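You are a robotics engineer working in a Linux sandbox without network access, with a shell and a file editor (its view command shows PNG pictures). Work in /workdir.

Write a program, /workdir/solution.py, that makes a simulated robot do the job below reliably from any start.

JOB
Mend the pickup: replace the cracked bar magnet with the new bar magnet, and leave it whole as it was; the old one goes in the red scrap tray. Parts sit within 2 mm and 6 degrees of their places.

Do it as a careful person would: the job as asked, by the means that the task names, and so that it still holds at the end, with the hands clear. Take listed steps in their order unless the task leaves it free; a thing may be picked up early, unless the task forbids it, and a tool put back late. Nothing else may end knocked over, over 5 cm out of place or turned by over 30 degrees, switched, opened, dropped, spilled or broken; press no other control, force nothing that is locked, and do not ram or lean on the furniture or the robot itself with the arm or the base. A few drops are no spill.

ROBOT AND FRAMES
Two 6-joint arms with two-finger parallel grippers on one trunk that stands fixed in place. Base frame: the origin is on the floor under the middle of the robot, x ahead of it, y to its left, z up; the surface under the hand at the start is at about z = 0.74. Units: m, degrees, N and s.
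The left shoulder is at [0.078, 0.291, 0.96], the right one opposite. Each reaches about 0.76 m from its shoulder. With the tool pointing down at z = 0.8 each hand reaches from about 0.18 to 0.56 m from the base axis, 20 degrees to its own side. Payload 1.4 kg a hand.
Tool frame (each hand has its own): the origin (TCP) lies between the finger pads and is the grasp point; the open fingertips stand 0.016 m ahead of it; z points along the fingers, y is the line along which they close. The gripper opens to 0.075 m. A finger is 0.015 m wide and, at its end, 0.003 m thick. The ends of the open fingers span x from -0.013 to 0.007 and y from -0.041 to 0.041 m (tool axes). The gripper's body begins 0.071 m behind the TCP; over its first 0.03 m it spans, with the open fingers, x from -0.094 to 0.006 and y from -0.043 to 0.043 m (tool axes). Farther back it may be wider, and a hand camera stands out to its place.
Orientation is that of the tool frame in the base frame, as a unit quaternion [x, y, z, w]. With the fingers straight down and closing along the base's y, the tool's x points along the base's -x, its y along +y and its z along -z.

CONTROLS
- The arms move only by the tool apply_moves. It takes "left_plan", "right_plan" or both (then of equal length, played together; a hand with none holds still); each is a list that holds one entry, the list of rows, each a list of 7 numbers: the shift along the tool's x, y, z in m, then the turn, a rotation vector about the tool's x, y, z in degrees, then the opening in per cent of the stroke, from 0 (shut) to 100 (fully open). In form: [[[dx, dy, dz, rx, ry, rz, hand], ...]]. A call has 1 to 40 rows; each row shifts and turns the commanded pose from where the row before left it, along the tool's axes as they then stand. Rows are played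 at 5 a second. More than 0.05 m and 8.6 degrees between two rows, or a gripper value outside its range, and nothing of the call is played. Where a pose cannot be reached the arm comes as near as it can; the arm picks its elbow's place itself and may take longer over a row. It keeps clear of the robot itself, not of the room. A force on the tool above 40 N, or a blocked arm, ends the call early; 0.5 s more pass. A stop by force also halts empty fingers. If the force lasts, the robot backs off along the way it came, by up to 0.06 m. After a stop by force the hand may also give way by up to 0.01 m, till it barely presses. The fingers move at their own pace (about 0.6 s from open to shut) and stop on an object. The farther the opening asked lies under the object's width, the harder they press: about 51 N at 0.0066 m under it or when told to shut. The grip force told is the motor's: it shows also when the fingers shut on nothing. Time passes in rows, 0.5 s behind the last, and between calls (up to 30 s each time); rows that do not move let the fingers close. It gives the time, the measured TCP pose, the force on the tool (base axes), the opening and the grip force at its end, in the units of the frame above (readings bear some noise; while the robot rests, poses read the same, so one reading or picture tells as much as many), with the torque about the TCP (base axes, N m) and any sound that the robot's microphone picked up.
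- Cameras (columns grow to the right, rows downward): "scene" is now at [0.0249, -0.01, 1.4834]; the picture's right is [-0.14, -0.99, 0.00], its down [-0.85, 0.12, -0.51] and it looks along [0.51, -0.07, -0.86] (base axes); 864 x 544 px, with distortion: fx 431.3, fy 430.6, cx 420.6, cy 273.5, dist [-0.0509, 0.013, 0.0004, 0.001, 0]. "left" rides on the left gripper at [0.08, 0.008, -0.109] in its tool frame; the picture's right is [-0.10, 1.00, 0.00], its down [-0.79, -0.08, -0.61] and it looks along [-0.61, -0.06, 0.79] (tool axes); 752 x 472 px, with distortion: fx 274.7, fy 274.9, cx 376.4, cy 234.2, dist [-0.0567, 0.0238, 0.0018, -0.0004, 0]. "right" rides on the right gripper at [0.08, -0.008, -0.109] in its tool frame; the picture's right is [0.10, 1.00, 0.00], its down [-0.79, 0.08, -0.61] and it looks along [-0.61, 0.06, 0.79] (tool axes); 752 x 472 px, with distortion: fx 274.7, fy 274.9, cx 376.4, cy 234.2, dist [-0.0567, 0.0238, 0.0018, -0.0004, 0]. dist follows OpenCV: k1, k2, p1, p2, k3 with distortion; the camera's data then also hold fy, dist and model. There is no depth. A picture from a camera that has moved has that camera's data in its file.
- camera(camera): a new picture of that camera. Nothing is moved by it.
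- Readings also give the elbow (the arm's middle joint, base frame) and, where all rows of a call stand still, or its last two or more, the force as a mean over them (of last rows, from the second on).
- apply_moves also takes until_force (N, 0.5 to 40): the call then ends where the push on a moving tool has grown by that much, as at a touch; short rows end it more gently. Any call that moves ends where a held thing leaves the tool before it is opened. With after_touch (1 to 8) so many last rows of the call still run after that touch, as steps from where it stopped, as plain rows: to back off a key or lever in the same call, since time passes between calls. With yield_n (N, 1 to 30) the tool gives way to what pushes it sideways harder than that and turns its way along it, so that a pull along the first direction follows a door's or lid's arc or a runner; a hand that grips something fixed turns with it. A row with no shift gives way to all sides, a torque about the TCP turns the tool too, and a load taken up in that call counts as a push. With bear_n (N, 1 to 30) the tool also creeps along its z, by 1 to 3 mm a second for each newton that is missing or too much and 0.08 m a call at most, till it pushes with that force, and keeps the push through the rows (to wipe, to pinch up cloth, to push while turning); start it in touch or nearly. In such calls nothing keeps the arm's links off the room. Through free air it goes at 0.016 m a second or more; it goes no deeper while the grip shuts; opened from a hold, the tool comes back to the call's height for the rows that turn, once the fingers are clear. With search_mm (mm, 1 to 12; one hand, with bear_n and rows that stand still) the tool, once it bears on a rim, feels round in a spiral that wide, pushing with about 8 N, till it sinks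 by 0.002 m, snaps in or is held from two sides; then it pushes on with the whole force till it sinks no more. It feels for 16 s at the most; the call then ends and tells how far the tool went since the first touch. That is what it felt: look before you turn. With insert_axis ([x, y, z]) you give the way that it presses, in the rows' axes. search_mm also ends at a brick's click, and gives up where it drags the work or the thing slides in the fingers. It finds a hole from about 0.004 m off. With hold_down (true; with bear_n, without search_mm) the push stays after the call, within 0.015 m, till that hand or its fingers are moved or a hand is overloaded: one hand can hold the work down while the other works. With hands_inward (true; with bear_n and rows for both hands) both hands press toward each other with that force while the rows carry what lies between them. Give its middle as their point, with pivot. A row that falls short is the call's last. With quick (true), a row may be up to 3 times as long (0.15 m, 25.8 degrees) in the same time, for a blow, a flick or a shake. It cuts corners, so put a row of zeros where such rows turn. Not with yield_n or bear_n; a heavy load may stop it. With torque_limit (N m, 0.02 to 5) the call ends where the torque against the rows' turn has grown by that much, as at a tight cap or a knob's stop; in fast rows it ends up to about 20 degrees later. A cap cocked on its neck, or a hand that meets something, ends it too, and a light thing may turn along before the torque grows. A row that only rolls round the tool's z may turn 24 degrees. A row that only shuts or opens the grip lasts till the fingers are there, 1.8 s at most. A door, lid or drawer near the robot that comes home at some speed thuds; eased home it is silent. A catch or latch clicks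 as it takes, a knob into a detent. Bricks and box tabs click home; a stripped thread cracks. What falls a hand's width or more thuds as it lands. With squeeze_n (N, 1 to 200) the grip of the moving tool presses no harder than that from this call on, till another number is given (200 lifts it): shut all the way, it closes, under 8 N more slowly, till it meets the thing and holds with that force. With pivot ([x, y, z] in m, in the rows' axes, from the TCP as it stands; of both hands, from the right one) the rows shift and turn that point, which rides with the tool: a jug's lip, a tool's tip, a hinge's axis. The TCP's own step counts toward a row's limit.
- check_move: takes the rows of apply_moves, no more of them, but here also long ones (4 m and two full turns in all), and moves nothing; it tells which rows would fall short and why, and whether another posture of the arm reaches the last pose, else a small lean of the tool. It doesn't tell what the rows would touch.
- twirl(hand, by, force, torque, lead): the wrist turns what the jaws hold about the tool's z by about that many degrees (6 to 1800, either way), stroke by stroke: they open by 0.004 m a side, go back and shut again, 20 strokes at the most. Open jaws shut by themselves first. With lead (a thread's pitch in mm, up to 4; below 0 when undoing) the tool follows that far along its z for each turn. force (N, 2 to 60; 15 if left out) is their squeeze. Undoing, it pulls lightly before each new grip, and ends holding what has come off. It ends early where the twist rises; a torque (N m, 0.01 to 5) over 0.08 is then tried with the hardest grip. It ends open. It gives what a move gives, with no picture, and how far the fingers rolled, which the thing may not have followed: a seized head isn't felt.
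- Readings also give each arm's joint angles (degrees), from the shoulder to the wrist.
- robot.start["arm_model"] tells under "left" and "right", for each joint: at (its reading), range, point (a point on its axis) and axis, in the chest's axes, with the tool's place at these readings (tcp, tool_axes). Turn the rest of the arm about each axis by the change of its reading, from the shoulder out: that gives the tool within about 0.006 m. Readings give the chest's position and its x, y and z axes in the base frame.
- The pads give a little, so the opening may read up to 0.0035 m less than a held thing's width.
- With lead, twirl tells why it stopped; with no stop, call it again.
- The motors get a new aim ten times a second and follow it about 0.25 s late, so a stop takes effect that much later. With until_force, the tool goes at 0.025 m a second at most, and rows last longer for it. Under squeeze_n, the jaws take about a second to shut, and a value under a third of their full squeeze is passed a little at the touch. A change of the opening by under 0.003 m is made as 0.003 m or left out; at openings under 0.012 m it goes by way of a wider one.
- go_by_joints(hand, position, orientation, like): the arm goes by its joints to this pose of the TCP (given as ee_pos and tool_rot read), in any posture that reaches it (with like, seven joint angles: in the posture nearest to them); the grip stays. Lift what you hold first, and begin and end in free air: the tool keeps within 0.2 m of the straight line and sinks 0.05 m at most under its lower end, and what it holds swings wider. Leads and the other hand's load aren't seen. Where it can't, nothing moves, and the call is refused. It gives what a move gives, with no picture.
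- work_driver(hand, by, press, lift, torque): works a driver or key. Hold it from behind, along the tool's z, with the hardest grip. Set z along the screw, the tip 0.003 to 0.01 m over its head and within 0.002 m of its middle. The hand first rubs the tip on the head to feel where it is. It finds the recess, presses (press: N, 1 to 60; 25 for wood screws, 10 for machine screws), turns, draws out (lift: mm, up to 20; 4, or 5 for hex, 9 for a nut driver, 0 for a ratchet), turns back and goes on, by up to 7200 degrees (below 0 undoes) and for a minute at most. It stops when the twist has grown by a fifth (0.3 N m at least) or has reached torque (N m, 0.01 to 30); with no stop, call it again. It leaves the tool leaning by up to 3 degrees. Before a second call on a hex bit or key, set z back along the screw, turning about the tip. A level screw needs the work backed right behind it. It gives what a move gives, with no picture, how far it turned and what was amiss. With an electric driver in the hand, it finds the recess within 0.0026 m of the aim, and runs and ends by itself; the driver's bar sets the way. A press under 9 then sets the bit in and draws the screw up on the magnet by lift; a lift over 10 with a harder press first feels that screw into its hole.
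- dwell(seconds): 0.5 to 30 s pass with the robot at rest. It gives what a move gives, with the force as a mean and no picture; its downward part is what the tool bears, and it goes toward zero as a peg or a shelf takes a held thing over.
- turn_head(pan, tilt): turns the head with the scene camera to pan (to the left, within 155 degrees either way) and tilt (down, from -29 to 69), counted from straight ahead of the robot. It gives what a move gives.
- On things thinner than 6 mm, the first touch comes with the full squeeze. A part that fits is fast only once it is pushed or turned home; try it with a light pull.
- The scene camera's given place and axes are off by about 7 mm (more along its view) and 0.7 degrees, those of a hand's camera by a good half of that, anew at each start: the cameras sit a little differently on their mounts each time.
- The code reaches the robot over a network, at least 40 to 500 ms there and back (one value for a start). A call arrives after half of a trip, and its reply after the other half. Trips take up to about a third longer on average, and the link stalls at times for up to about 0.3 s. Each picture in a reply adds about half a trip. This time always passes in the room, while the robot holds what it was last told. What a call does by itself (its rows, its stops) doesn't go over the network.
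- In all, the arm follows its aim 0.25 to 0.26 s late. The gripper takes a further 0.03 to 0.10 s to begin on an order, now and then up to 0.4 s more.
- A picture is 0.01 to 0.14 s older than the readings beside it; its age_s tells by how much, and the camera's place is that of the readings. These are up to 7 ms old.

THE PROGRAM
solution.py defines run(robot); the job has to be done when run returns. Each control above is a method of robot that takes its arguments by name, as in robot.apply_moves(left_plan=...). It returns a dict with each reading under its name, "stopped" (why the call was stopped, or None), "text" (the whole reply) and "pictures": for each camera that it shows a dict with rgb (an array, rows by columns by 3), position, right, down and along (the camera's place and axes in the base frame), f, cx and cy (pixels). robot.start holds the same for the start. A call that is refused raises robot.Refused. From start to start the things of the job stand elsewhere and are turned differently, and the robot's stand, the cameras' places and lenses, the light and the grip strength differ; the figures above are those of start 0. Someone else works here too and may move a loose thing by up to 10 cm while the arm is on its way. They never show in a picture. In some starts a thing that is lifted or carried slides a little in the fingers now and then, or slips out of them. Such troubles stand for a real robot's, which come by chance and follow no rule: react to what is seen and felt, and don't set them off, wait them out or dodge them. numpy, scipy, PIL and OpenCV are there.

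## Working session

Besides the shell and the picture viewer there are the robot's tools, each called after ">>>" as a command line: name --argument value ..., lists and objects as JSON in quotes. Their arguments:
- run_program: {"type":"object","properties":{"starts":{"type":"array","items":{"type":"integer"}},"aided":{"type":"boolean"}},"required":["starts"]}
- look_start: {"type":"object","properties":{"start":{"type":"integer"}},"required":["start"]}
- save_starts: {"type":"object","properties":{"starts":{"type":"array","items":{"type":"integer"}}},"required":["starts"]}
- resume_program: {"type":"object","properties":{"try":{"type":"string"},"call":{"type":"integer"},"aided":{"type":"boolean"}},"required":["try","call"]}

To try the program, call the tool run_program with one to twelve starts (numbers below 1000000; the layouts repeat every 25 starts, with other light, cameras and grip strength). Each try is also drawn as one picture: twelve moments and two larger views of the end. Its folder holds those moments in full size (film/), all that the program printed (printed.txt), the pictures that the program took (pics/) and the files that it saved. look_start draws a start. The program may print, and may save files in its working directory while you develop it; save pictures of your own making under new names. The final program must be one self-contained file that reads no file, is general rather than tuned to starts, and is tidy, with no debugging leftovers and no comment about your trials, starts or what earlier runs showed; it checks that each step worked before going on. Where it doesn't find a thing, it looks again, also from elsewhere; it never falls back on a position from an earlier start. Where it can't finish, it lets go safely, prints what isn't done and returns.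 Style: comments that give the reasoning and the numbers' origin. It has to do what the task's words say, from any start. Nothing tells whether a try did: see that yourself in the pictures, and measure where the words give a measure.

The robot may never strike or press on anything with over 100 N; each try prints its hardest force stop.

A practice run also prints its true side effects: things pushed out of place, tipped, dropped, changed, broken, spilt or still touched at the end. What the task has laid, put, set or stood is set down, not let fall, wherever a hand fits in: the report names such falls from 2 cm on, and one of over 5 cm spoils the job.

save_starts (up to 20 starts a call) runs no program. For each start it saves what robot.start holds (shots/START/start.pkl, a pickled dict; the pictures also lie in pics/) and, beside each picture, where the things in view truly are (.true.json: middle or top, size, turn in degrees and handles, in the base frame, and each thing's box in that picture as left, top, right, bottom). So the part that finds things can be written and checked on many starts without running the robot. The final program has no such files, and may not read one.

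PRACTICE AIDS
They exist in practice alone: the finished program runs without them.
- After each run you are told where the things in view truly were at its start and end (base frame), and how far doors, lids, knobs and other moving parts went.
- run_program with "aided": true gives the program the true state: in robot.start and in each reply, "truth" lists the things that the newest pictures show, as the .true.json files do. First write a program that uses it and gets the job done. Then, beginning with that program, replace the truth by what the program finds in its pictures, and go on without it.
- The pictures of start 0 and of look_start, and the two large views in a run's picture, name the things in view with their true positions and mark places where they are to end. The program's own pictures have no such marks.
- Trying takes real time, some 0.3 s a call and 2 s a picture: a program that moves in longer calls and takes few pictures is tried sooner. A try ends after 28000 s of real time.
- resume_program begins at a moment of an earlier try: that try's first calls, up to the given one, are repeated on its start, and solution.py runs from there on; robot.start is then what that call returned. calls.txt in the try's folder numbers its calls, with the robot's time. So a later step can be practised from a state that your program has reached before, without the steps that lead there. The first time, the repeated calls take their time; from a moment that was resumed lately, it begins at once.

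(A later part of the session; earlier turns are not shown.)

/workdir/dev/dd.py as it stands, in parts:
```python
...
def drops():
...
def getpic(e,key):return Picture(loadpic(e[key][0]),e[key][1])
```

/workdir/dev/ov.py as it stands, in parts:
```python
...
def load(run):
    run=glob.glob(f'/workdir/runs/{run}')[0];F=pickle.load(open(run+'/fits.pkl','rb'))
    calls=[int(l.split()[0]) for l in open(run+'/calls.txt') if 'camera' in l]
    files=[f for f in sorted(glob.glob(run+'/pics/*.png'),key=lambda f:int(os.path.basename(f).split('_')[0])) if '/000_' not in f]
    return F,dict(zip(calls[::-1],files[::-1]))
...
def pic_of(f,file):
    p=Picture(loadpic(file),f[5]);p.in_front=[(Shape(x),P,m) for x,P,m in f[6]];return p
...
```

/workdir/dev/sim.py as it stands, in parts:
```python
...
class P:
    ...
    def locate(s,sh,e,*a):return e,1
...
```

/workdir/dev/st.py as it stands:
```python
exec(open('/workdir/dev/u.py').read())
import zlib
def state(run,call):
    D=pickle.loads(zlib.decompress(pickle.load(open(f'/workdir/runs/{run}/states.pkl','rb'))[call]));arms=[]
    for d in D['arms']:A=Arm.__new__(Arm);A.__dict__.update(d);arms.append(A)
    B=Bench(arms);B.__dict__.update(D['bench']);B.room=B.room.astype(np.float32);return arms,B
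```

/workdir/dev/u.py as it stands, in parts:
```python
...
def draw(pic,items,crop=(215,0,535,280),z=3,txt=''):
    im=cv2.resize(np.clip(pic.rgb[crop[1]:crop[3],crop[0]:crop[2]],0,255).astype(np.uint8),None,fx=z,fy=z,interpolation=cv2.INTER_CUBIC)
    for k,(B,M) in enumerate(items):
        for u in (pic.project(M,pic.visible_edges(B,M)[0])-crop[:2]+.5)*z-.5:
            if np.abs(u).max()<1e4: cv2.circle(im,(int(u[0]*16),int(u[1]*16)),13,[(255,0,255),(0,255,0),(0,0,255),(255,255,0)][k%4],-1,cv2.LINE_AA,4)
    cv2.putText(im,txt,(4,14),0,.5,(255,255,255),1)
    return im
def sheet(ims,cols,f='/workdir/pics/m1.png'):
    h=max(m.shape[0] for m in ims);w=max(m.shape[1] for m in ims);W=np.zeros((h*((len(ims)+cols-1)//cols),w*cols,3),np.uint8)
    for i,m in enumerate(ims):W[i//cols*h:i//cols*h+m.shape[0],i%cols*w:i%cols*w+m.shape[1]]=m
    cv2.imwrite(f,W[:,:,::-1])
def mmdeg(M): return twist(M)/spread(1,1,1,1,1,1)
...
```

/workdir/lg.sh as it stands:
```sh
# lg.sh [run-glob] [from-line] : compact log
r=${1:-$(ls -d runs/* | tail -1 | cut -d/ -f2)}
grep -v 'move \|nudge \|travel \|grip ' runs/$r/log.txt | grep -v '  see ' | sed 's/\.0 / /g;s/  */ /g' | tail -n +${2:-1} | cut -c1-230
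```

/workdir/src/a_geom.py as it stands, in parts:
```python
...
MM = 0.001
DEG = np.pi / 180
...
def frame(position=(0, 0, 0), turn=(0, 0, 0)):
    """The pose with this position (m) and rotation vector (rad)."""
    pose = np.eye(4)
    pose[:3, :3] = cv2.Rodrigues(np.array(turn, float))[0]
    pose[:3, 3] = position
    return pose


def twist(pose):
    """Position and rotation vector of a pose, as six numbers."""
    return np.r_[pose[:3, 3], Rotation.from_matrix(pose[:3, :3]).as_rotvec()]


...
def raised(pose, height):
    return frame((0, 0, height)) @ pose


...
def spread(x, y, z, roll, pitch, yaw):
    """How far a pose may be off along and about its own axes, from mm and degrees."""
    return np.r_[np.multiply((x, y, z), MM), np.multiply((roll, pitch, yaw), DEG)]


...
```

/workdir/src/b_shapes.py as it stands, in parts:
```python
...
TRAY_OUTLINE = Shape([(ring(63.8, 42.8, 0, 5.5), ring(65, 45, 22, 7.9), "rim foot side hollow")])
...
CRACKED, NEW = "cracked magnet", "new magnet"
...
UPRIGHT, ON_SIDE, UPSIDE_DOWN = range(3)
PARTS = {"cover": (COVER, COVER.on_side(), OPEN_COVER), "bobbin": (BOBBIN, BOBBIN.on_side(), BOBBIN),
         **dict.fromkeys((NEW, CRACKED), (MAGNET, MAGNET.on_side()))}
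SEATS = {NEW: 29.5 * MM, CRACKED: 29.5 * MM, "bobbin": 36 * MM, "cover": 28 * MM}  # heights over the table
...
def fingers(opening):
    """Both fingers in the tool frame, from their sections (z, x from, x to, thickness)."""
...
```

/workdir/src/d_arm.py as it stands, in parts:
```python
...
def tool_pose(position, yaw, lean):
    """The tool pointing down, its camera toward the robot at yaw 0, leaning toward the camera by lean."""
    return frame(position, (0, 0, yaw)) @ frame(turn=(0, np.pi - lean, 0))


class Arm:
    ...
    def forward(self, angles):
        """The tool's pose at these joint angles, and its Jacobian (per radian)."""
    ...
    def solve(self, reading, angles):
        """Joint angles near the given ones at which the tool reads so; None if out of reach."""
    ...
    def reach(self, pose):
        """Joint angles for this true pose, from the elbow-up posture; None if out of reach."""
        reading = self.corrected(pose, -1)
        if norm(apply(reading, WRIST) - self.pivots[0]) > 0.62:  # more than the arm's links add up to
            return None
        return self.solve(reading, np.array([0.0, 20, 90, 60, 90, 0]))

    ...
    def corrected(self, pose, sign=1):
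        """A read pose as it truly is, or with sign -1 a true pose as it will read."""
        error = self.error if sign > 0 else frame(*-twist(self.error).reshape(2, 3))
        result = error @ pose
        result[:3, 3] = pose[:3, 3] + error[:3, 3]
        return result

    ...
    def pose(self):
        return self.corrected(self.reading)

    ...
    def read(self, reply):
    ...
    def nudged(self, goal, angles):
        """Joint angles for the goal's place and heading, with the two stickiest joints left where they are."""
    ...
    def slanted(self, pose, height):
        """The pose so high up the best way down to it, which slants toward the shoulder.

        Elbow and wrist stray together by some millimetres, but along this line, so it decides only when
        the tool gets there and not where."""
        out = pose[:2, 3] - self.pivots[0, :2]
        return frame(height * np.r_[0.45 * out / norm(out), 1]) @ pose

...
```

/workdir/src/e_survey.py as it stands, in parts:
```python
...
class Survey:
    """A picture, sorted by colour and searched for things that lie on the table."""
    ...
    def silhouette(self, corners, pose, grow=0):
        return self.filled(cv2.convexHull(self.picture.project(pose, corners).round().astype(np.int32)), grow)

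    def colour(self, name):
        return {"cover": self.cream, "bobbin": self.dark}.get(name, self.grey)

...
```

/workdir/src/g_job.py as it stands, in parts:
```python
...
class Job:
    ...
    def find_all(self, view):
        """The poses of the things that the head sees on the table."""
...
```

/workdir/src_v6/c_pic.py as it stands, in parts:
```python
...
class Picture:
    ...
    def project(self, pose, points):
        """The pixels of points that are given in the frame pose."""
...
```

View /workdir/pics/m1.png

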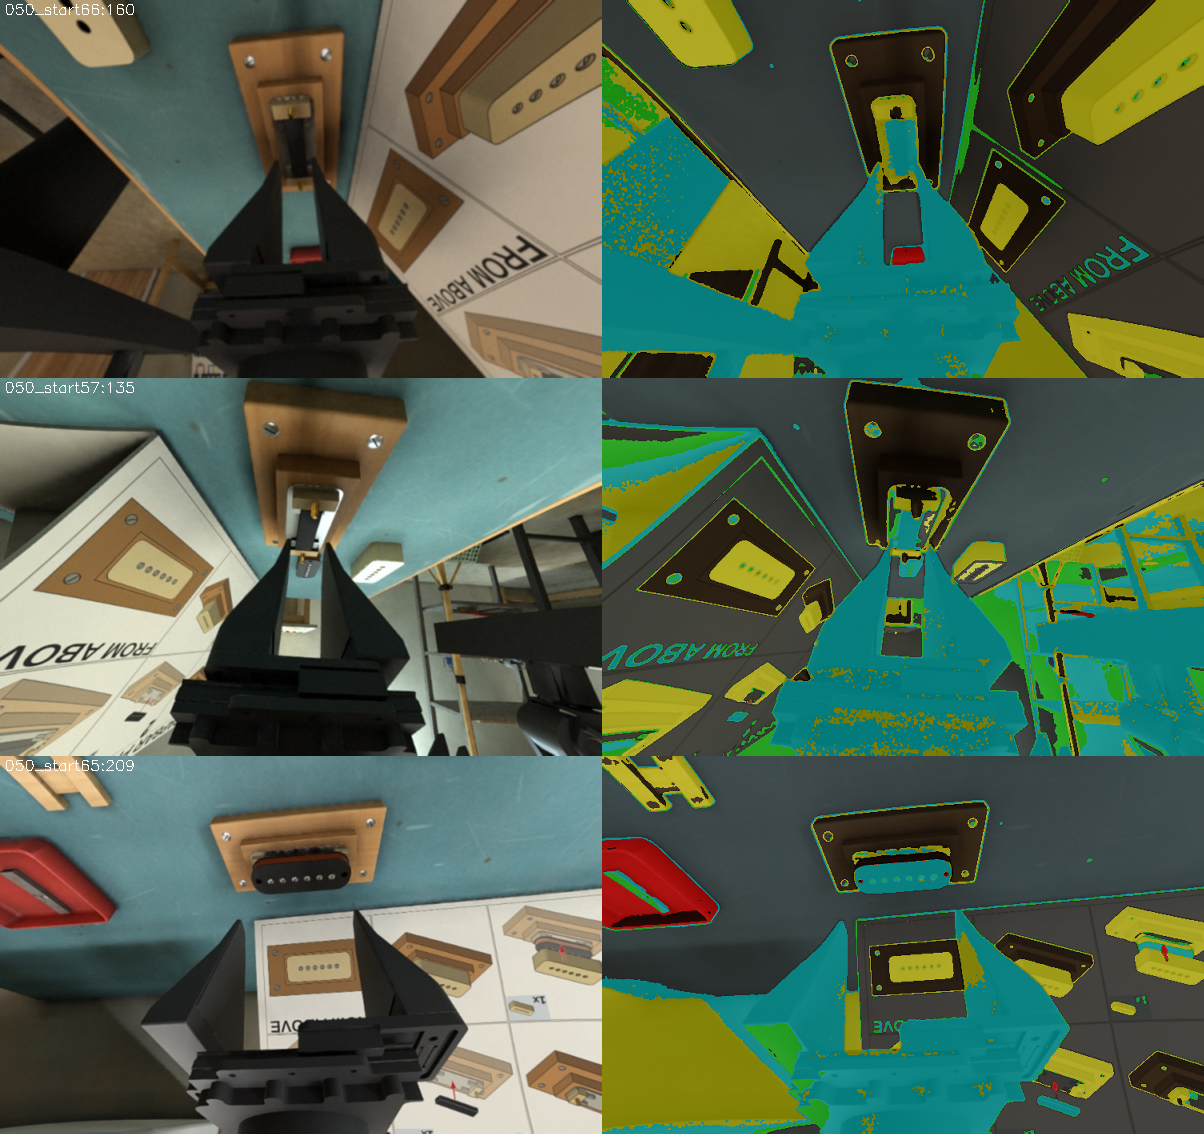

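```bash
cd /workdir && cat > dev/g1.py <<'EOF'
exec(open('/workdir/dev/dd.py').read())
def feat(V,name,seat):
    shape=PARTS[name][UPRIGHT];pose,match=V.picture.locate(shape,seat,spread(.7,.7,.7,.5,.5,1),10)
    top=V.silhouette(shape.pieces[0][1],pose)&V.unclaimed
    return (round(match,2),round(float(V.colour(name)[top].mean()),2) if top.any() else -1,round(float(np.median(V.light[top])),2) if top.any() else -1)
R={}
for i,e in enumerate(drops()):
    P=getpic(e,'hand');hand='left' if 'left' in e['hand'][0] else 'right'
    P.in_front=[(fingers(.075),P.pose@inv(np.load(f'dev/mount{e["s"]}{hand}.npy')),.8*MM)]
    V=Survey(P);N=['cover','bobbin',CRACKED];st=lambda n:raised(e['pk'],SEATS[n])
    R.setdefault('absent '+N[e['k']],[]).append((i,*feat(V,N[e['k']],st(N[e['k']]))))
    if e['k']<2:R.setdefault('present '+N[e['k']+1],[]).append((i,*feat(V,N[e['k']+1],st(N[e['k']+1]))))
__name__='x';exec(open('/workdir/dev/ov.py').read())
for d in sorted(glob.glob('runs/050_*')):
    run=d.split('/')[1];F,files=load(run);L=open(d+'/log.txt').read()
    ins={int(l.split()[0]):l.split()[4] for l in L.split('\n') if 'in seat' in l};seen=set()
    for f in F:
        if not f[0] or f[1] not in('magnet','bobbin','cover') or f[0] in seen:continue
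        c=int(f[0].split('_')[0])
        if c in ins and abs(f[2][2,3]-.775)<.01 and abs(f[2][2,2]-1)<1e-9:
            seen.add(f[0]);R.setdefault('after '+f[1],[]).append((run[9:],*feat(Survey(pic_of(f,files[c])),{'magnet':NEW}.get(f[1],f[1]),f[2])))
for n,v in R.items():print(n,' '.join('%s:%.2f/%.2f/%.2f'%x for x in v))
EOF
python3 dev/g1.py
```

```text
absent cover 0:0.31/0.12/0.91 3:0.34/0.11/0.56 6:0.15/0.69/1.32 7:0.27/0.41/0.69 8:0.19/0.16/0.45 11:0.36/0.07/1.04 14:0.41/0.08/0.86 17:0.35/0.11/0.47 20:0.35/0.05/0.97 23:0.35/0.15/0.94 26:0.40/0.06/0.50
present bobbin 0:0.85/0.12/0.90 3:0.90/0.85/0.51 6:0.59/0.19/1.34 7:0.76/0.56/0.40 8:0.94/0.80/0.44 11:0.92/0.08/1.02 14:0.88/0.56/0.84 17:0.85/0.81/0.44 20:0.78/0.06/0.95 23:0.90/0.11/0.92 26:0.94/0.85/0.47
absent bobbin 1:0.42/0.00/1.48 4:0.43/0.00/1.48 9:0.43/0.25/1.00 12:0.43/0.00/1.43 15:0.43/0.00/1.50 18:0.44/0.12/1.35 21:0.41/0.00/1.65 24:0.40/0.00/1.54 27:0.40/0.04/1.24
present cracked magnet 1:0.79/0.69/1.11 4:0.78/0.63/1.11 9:0.70/0.90/0.75 12:0.80/0.83/1.04 15:0.83/0.74/1.03 18:0.77/0.86/0.89 21:0.82/0.33/1.17 24:0.80/0.57/1.14 27:0.72/0.89/0.93
absent cracked magnet 2:0.21/0.46/1.11 5:0.36/0.90/0.84 10:0.34/0.03/1.65 13:0.11/0.04/1.84 16:0.44/0.03/2.09 19:0.18/0.05/1.69 22:0.36/0.06/1.57 25:0.25/0.78/1.01 28:0.41/0.06/1.49
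after magnet 43:0.64/0.96/0.31 55:0.66/0.97/0.29 57:0.68/0.84/0.39 57:0.73/0.95/0.31 61:0.69/0.92/0.25 62:0.68/0.90/0.48 62:0.75/0.97/0.45 64:0.59/0.95/0.24 65:0.63/0.96/0.37 66:0.45/0.93/0.24 66:0.75/0.96/0.38 67:0.73/0.98/0.34 68:0.66/0.95/0.26 69:0.73/0.94/0.24
after bobbin 43:0.88/0.86/0.24 55:0.93/0.90/0.25 57:0.91/0.83/0.20 61:0.87/0.73/0.22 62:0.93/0.88/0.31 64:0.90/0.86/0.22 65:0.92/0.86/0.22 65:0.64/0.86/0.28 65:0.64/0.89/0.29 65:0.65/0.88/0.26 65:0.64/0.89/0.30 65:0.65/0.89/0.31 65:0.64/0.88/0.26 65:0.64/0.88/0.29 65:0.67/0.91/0.31 65:0.86/0.87/0.20 65:0.90/0.86/0.22 66:0.77/0.79/0.21 67:0.94/0.88/0.29 68:0.92/0.85/0.22 69:0.86/0.78/0.21
after cover 43:0.86/0.98/1.09 55:0.88/0.97/0.96 57:0.86/0.98/0.96 61:0.91/0.98/1.05 62:0.89/0.87/1.32 64:0.90/0.98/1.10 65:0.83/0.99/1.27 65:0.91/0.98/1.35 66:0.77/0.98/1.10 67:0.91/0.96/1.17 68:0.88/0.98/1.12
```

```bash
cd /workdir && sh lg.sh 050_start68 | sed -n '/TRANSFER cover -> pickup/,$p' | cut -c1-200; grep -a -n '^29[0-9] \|^28[89] ' runs/050_start68/log.txt | cut -c1-200; sed -n '288,296p' runs/050_start68/calls.txt | cut -c1-200
```

```text
221 436 TRANSFER cover -> pickup
221 436 PICK cover left lean 10 ends False off 0 way 0 at 410.1 240.9 740 -0 -0 -91.1
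230 449 steer 0.2 1.1 h23 y-0 | -0.6 0.4 h15 y0.5 | 0.6 -0.9 h5 y0.3 m0.82 tilt 0.1 3.6 elbow 112
238 460 INSERT
246 473 steer -0.1 -0.3 h24 y0.1 | -1.2 0.3 h14 y0.1 | -0.5 0.4 h9 y0.2 m0.80 tilt 1.1 1.6 elbow 66
253 486 LANDED -0.1 0.2 0.9 -0.2 0.2 0.2 TRUE 495 130 z 41 yaw -90 tilt 1.0
255 496 heard: snap
260 506 in seat cover 0.86
267 529 ODD 
267 529 SURVEY body 0 0 0; pickup 508 121 -91; leaflet 622 234 -91; tray 521 -175 -89; rest 434 -53 -90; new magnet 508 121 -91; bobbin 508 121 -91; cover 508 121 -91; sill 510 119 -91; cracked magnet
267 529 TRANSFER cracked magnet -> tray
267 529 PICK cracked magnet right lean 35 ends False off 0 way 0 at 533.2 -171 740 -0 -0 -178.2
280 563 steer 4 1.3 h24 y0.7 | 4.3 0.2 h21 y-0.1 | -4 -0.4 h16 y0.4 | -3 0.7 h11 y0.3 | -0.1 -0.2 h7 y-0.1 m0.75 tilt -0.7 2.2 elbow 101
288 576 SLID -5.5 0.9 2 0.2 -5.1 1.1 0.84 TRUE 528 -155 z 28 yaw 1 tilt 1.0
288 576 LAY 521.1 -174.5 744 -0 -0 -179.3
293 586 LAY 430 -300 740 -0 -0 -179.0
311 624 ODD 
311 624 SURVEY body 0 0 0; pickup 508 121 -91; leaflet 624 236 -90; tray 533 -174 -89; rest 435 -52 -90; new magnet 508 121 -91; bobbin 508 121 -91; cover 508 121 -91; sill 510 119 -91; cracked magnet
311 624 TRANSFER cracked magnet -> tray
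311 624 PICK cracked magnet right lean 30 ends False off 0 way 0 at 456.7 -298.4 740 0 0 179.0
320 653 steer 2.6 0.5 h24 y0.2 | -2.4 -1.1 h15 y0.3 | -0.5 1.3 h5 y0.8 m0.83 tilt -0.4 3.9 elbow 124
327 664 LAY 532.8 -173.6 744 -0 -0 -178.7
344 699 ODD 
344 699 SURVEY body 0 0 0; pickup 508 121 -91; leaflet 624 236 -90; tray 537 -172 -89; rest 435 -52 -90; new magnet 508 121 -91; bobbin 508 121 -91; cover 508 121 -91; sill 510 119 -91
344 699 END cpu 103
242:288   576       SLID  -5.5   0.9   2.0   0.2  -5.1   1.1 0.84 TRUE 528.0 -155.0 z 28.0 yaw 1.0 tilt 1.0
243:288   576 LAY 521.1 -174.5 744.0  -0.0  -0.0 -179.3
244:288   576   travel right err  12.2 -15.7  -3.1   2.8   0.6  -0.5
245:291   581       see tray    0.60  -3.0   8.7  -4.7   0.4  -0.0  -0.4
246:291   581       see tray    0.61  -3.5   8.6  -4.6   0.4  -0.2  -0.8
247:292   585     move    8.1   1.4 -30.9 |  -0.2  -0.8  -1.4  left   3.2   1.5   3.3 |   0.2  -0.1  -0.3  F  -1.0  -1.6   1.1
248:293   586 LAY 430.0 -300.0 740.0  -0.0  -0.0 -179.0
249:293   586   travel right err   4.1 -19.7   1.5   3.0   1.0   0.2
250:299   600     nudge  -1.3  -1.7  -6.6 |  -0.5   5.0   0.1  left  -0.4   2.9   0.4 |  -0.2   2.4   0.8  F  -1.7   1.0   0.3
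288 576.5 s camera
289 579.0 s apply_moves
290 581.2 s apply_moves
291 581.4 s camera
292 584.6 s apply_moves
293 586.3 s apply_moves
294 588.6 s apply_moves
295 592.3 s apply_moves
296 594.5 s apply_moves
```

```bash
cd /workdir && cat > dev/g2.py <<'EOF'
# g2.py run statecall calls... : find_all on head pictures
exec(open('/workdir/dev/st.py').read());__name__='x';exec(open('/workdir/dev/ov.py').read().split('\n',2)[2])
run=sys.argv[1];F,files=load(run);ims=[]
for c in sys.argv[3:]:
    arms,B=state(run,int(sys.argv[2]));J=Job.__new__(Job);J.bench=B;J.unsure={}
    f=[f for f in F if f[0] and int(f[0].split('_')[0])==int(c)];p=pic_of(f[0],files[int(c)])
    lo=p.locate;Q=[]
    def spy(sh,*a):
        r=lo(sh,*a);Q.append((sh,*r));return r
    p.locate=spy;V=Survey(p,True);R=J.find_all(V)
    print(c,{n:(1000*M[:2,3]).round() for n,M in R.items()},[round(q[2],2) for q in Q if q[0] is TRAY_OUTLINE],[(x[1],round(x[4],2)) for x in f if x[1]=='tray'])
    q=max([q for q in Q if q[0] is TRAY_OUTLINE],key=lambda q:q[2]);u,v=p.project(q[1],np.zeros((1,3)))[0].astype(int)
    ims.append(draw(p,[(q[0],q[1])],(u-70,v-60,u+70,v+60),3,c))
sheet(ims,3)
EOF
grep -n camera runs/050_start68/calls.txt | sed -n '/:26[0-9] /p;/:3[01][0-9] /p;/:34[0-9] /p' | tr '\n' ' '; python3 -c "
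import pickle;print(sorted(pickle.load(open('/workdir/runs/050_start68/states.pkl','rb'))))"; python3 dev/g2.py 050_start68 260 263 265 267 307 309 311 2>&1 | tail
```

```text
260:260 506.0 s camera 263:263 514.4 s camera 265:265 521.4 s camera 267:267 528.9 s camera 306:306 612.2 s camera 311:311 624.4 s camera 314:314 645.7 s camera 316:316 648.5 s camera 318:318 650.8 s camera 344:344 699.5 s camera [4, 24, 37, 55, 66, 83, 94, 112, 126, 141, 151, 169, 187, 203, 221, 238, 260, 267, 288, 292, 293, 311, 327, 339]
263 {'leaflet': array([624.00, 236.00]), 'rest': array([435.00, -52.00])} [0.54, 0.35, 0.47] [('tray', 0.54), ('tray', 0.35), ('tray', 0.47)]
265 {'leaflet': array([622.00, 236.00]), 'rest': array([435.00, -51.00]), 'cracked magnet': array([533.00, -171.00])} [0.52, 0.32, 0.37] [('tray', 0.52), ('tray', 0.32), ('tray', 0.44)]
267 {'leaflet': array([622.00, 234.00]), 'tray': array([521.00, -175.00]), 'rest': array([434.00, -53.00])} [0.58, 0.35, 0.38] [('tray', 0.58), ('tray', 0.35), ('tray', 0.38)]
Traceback (most recent call last):
  File "/workdir/dev/g2.py", line 6, in <module>
    f=[f for f in F if f[0] and int(f[0].split('_')[0])==int(c)];p=pic_of(f[0],files[int(c)])
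                                                                          ~^^^
IndexError: list index out of range
```

```bash
cd /workdir && python3 dev/g2.py 050_start68 260 263 265 267 311 344 2>&1 | tail -3
```

```text
267 {'leaflet': array([622.00, 234.00]), 'tray': array([521.00, -175.00]), 'rest': array([434.00, -53.00])} [0.58, 0.35, 0.38] [('tray', 0.58), ('tray', 0.35), ('tray', 0.38)]
311 {'leaflet': array([624.00, 236.00]), 'tray': array([533.00, -174.00]), 'rest': array([435.00, -52.00]), 'cracked magnet': array([457.00, -298.00])} [0.57, 0.12, 0.59] [('tray', 0.57), ('tray', 0.12), ('tray', 0.59)]
344 {'leaflet': array([624.00, 236.00]), 'tray': array([537.00, -172.00]), 'rest': array([435.00, -52.00])} [0.56, 0.36, 0.23] [('tray', 0.56), ('tray', 0.36), ('tray', 0.23)]
```

View /workdir/pics/m1.png

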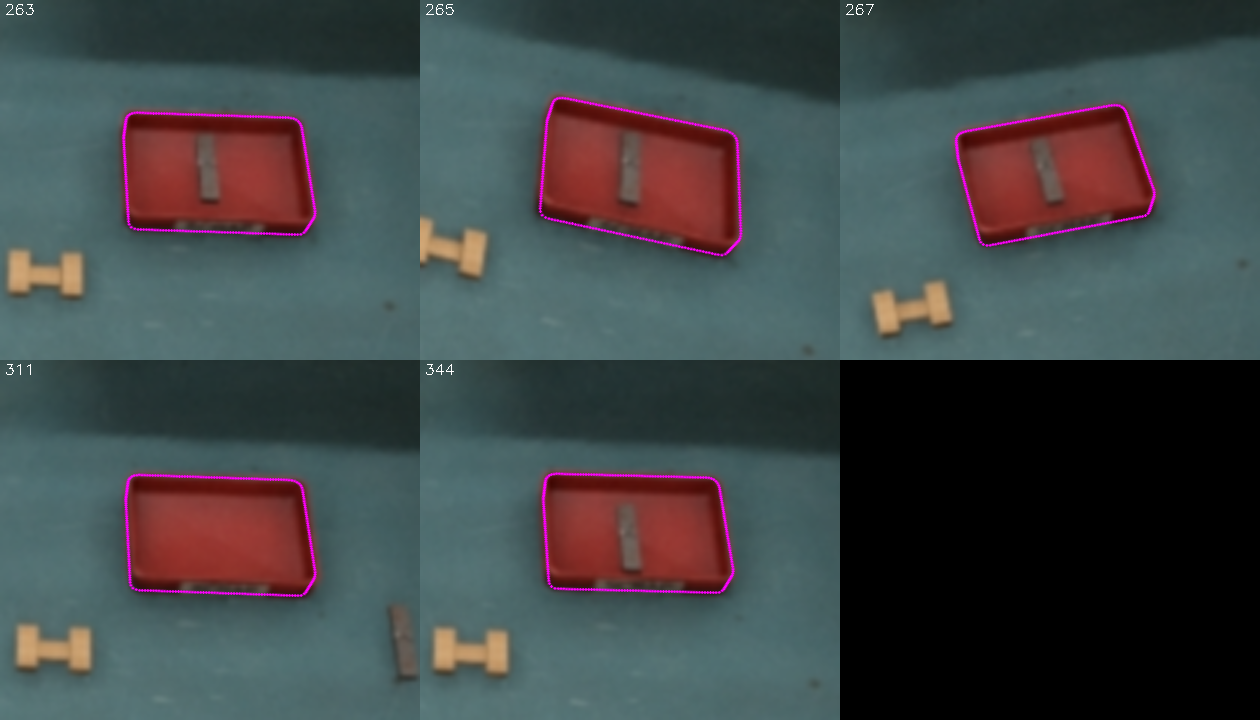

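```bash
cd /workdir && cat > dev/g3.py <<'EOF'
exec(open('/workdir/dev/st.py').read())
D=pickle.loads(zlib.decompress(pickle.load(open('/workdir/runs/050_start68/states.pkl','rb'))[292]));print(D['fn'],D['job']['held'])
arms,B=state('050_start68',292);A=arms[1];hold=D['job']['held'][3]
goal=B.place['tray']@frame((0,0,.004),(0,0,-np.pi/2));tool=goal@inv(hold)
print(mmdeg(A.pose),mmdeg(tool),A.angles)
q=A.reach(tool);print(q)
if q is not None:print(A.nudged(raised(tool,.01),q))
print(A.solve(A.corrected(tool,-1),A.angles),A.limits.T)
EOF
python3 dev/g3.py
```

```text
take_stock ('T', 'cracked magnet', ('G', 1, ('new magnet', 0), 13), array([[  0.67,  -0.02,  -0.74,   0.01],
       [ -0.02,  -1.00,   0.00,  -0.00],
       [ -0.74,   0.01,  -0.67,   0.01],
       [  0.00,   0.00,   0.00,   1.00]]))
[520.15 -175.91 776.93   0.43 132.15  -0.05] [523.37 -174.38 760.21   0.86 132.06   0.01] [ 22.89  37.91 117.87 -21.65 109.28  13.92]
[ 22.93  41.39 116.94 -24.25 109.42  14.25]
[ 22.93  41.39 339.55 -752.10 109.42  14.25]
[ 22.93  41.39 116.94 -24.25 109.42  14.25] [[-148.00 -88.00   2.00 -88.00   2.00 -118.00]
 [173.00 118.00 175.00  88.00 178.00 118.00]]
```

```bash
cd /workdir && cat > dev/g4.py <<'EOF'
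exec(open('/workdir/dev/st.py').read())
arms,B=state('050_start68',292);A=arms[1];A.error=np.eye(4)
for x in(.33,.4,.45,.5,.55,.6):
  for yaw in(0,90):
    o=''
    for lean in(10,20,30,45,60):
        P=tool_pose((x,-.15,.77),yaw*DEG,lean*DEG);q=A.reach(P)
        if q is None:o+=' |    -     ';continue
        Jm=A.forward(q)[1];q2=A.nudged(A.slanted(P,.024),q);q3=A.nudged(frame((.002,0,0))@P,q)
        o+=' | q4 %3.0f d %5.1f t %4.1f %4.1f'%(q[3],1000*np.linalg.det(Jm[[0,1,2,5]][:,[0,2,3,5]]),*(min(99,norm(twist(inv(P)@A.forward(k)[0])[3:])/DEG) for k in(q2,q3)))
    print(x,yaw,o)
EOF
python3 dev/g4.py
```

```text
0.33 0  | q4  21 d -14.7 t  2.6  0.4 | q4   8 d -10.4 t  3.8  0.5 | q4  -6 d  -5.5 t  6.4  0.8 | q4 -30 d   1.8 t 14.7  2.5 | q4 -63 d   6.3 t  8.3  0.4
0.33 90  | q4  25 d -14.0 t  2.6  0.4 | q4  19 d -11.6 t  3.2  0.5 | q4  13 d  -8.8 t  4.1  0.6 | q4   6 d  -5.0 t  6.3  0.7 | q4   2 d  -2.3 t  9.8  0.8
0.4 0  | q4  28 d -19.6 t  1.5  0.4 | q4  14 d -14.4 t  2.6  0.5 | q4  -2 d  -8.2 t  4.7  0.7 | q4 -27 d   1.2 t 15.8 10.4 | q4 -59 d   7.3 t  8.3  0.4
0.4 90  | q4  33 d -18.6 t  1.5  0.4 | q4  28 d -16.1 t  1.9  0.5 | q4  23 d -13.0 t  2.4  0.5 | q4  17 d  -8.3 t  3.8  0.6 | q4  14 d  -4.4 t  5.9  0.7
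0.45 0  | q4  35 d -23.8 t  0.6  0.4 | q4  19 d -18.1 t  1.6  0.5 | q4   3 d -11.0 t  3.4  0.7 | q4 -23 d  -0.1 t 99.0  4.1 | q4 -54 d   7.2 t  8.5  0.4
0.45 90  | q4  40 d -22.5 t  0.6  0.4 | q4  35 d -19.9 t  0.9  0.5 | q4  31 d -16.6 t  1.3  0.5 | q4  26 d -11.2 t  2.3  0.6 | q4  23 d  -6.3 t  3.8  0.7
0.5 0  | q4  44 d -28.4 t  0.5  0.4 | q4  26 d -22.4 t  0.5  0.5 | q4   9 d -14.6 t  2.0  0.6 | q4 -18 d  -2.2 t  8.1  8.4 | q4 -48 d   6.5 t  8.9  0.6
0.5 90  | q4  49 d -26.9 t  0.4  0.4 | q4  44 d -24.3 t  0.1  0.5 | q4  40 d -20.7 t  0.2  0.5 | q4  35 d -14.4 t  0.9  0.6 | q4  33 d  -8.3 t  2.0  0.6
0.55 0  | q4  57 d -33.3 t  1.8  0.4 | q4  35 d -27.6 t  0.6  0.5 | q4  16 d -19.1 t  0.7  0.6 | q4 -12 d  -5.1 t  5.0  1.8 | q4 -41 d   5.2 t  9.5  0.9
0.55 90  | q4  63 d -31.6 t  1.8  0.4 | q4  56 d -29.2 t  1.4  0.5 | q4  52 d -25.3 t  1.1  0.5 | q4  47 d -18.1 t  0.5  0.5 | q4  44 d -10.7 t  0.1  0.6
0.6 0  |    -      | q4  50 d -33.6 t  2.1  0.5 | q4  26 d -24.6 t  0.7  0.6 | q4  -5 d  -8.9 t  2.4  1.1 | q4 -34 d   3.2 t 10.5  2.5
0.6 90  |    -      |    -      |    -      | q4  72 d -22.3 t  3.3  0.5 | q4  66 d -13.4 t  2.7  0.6
```

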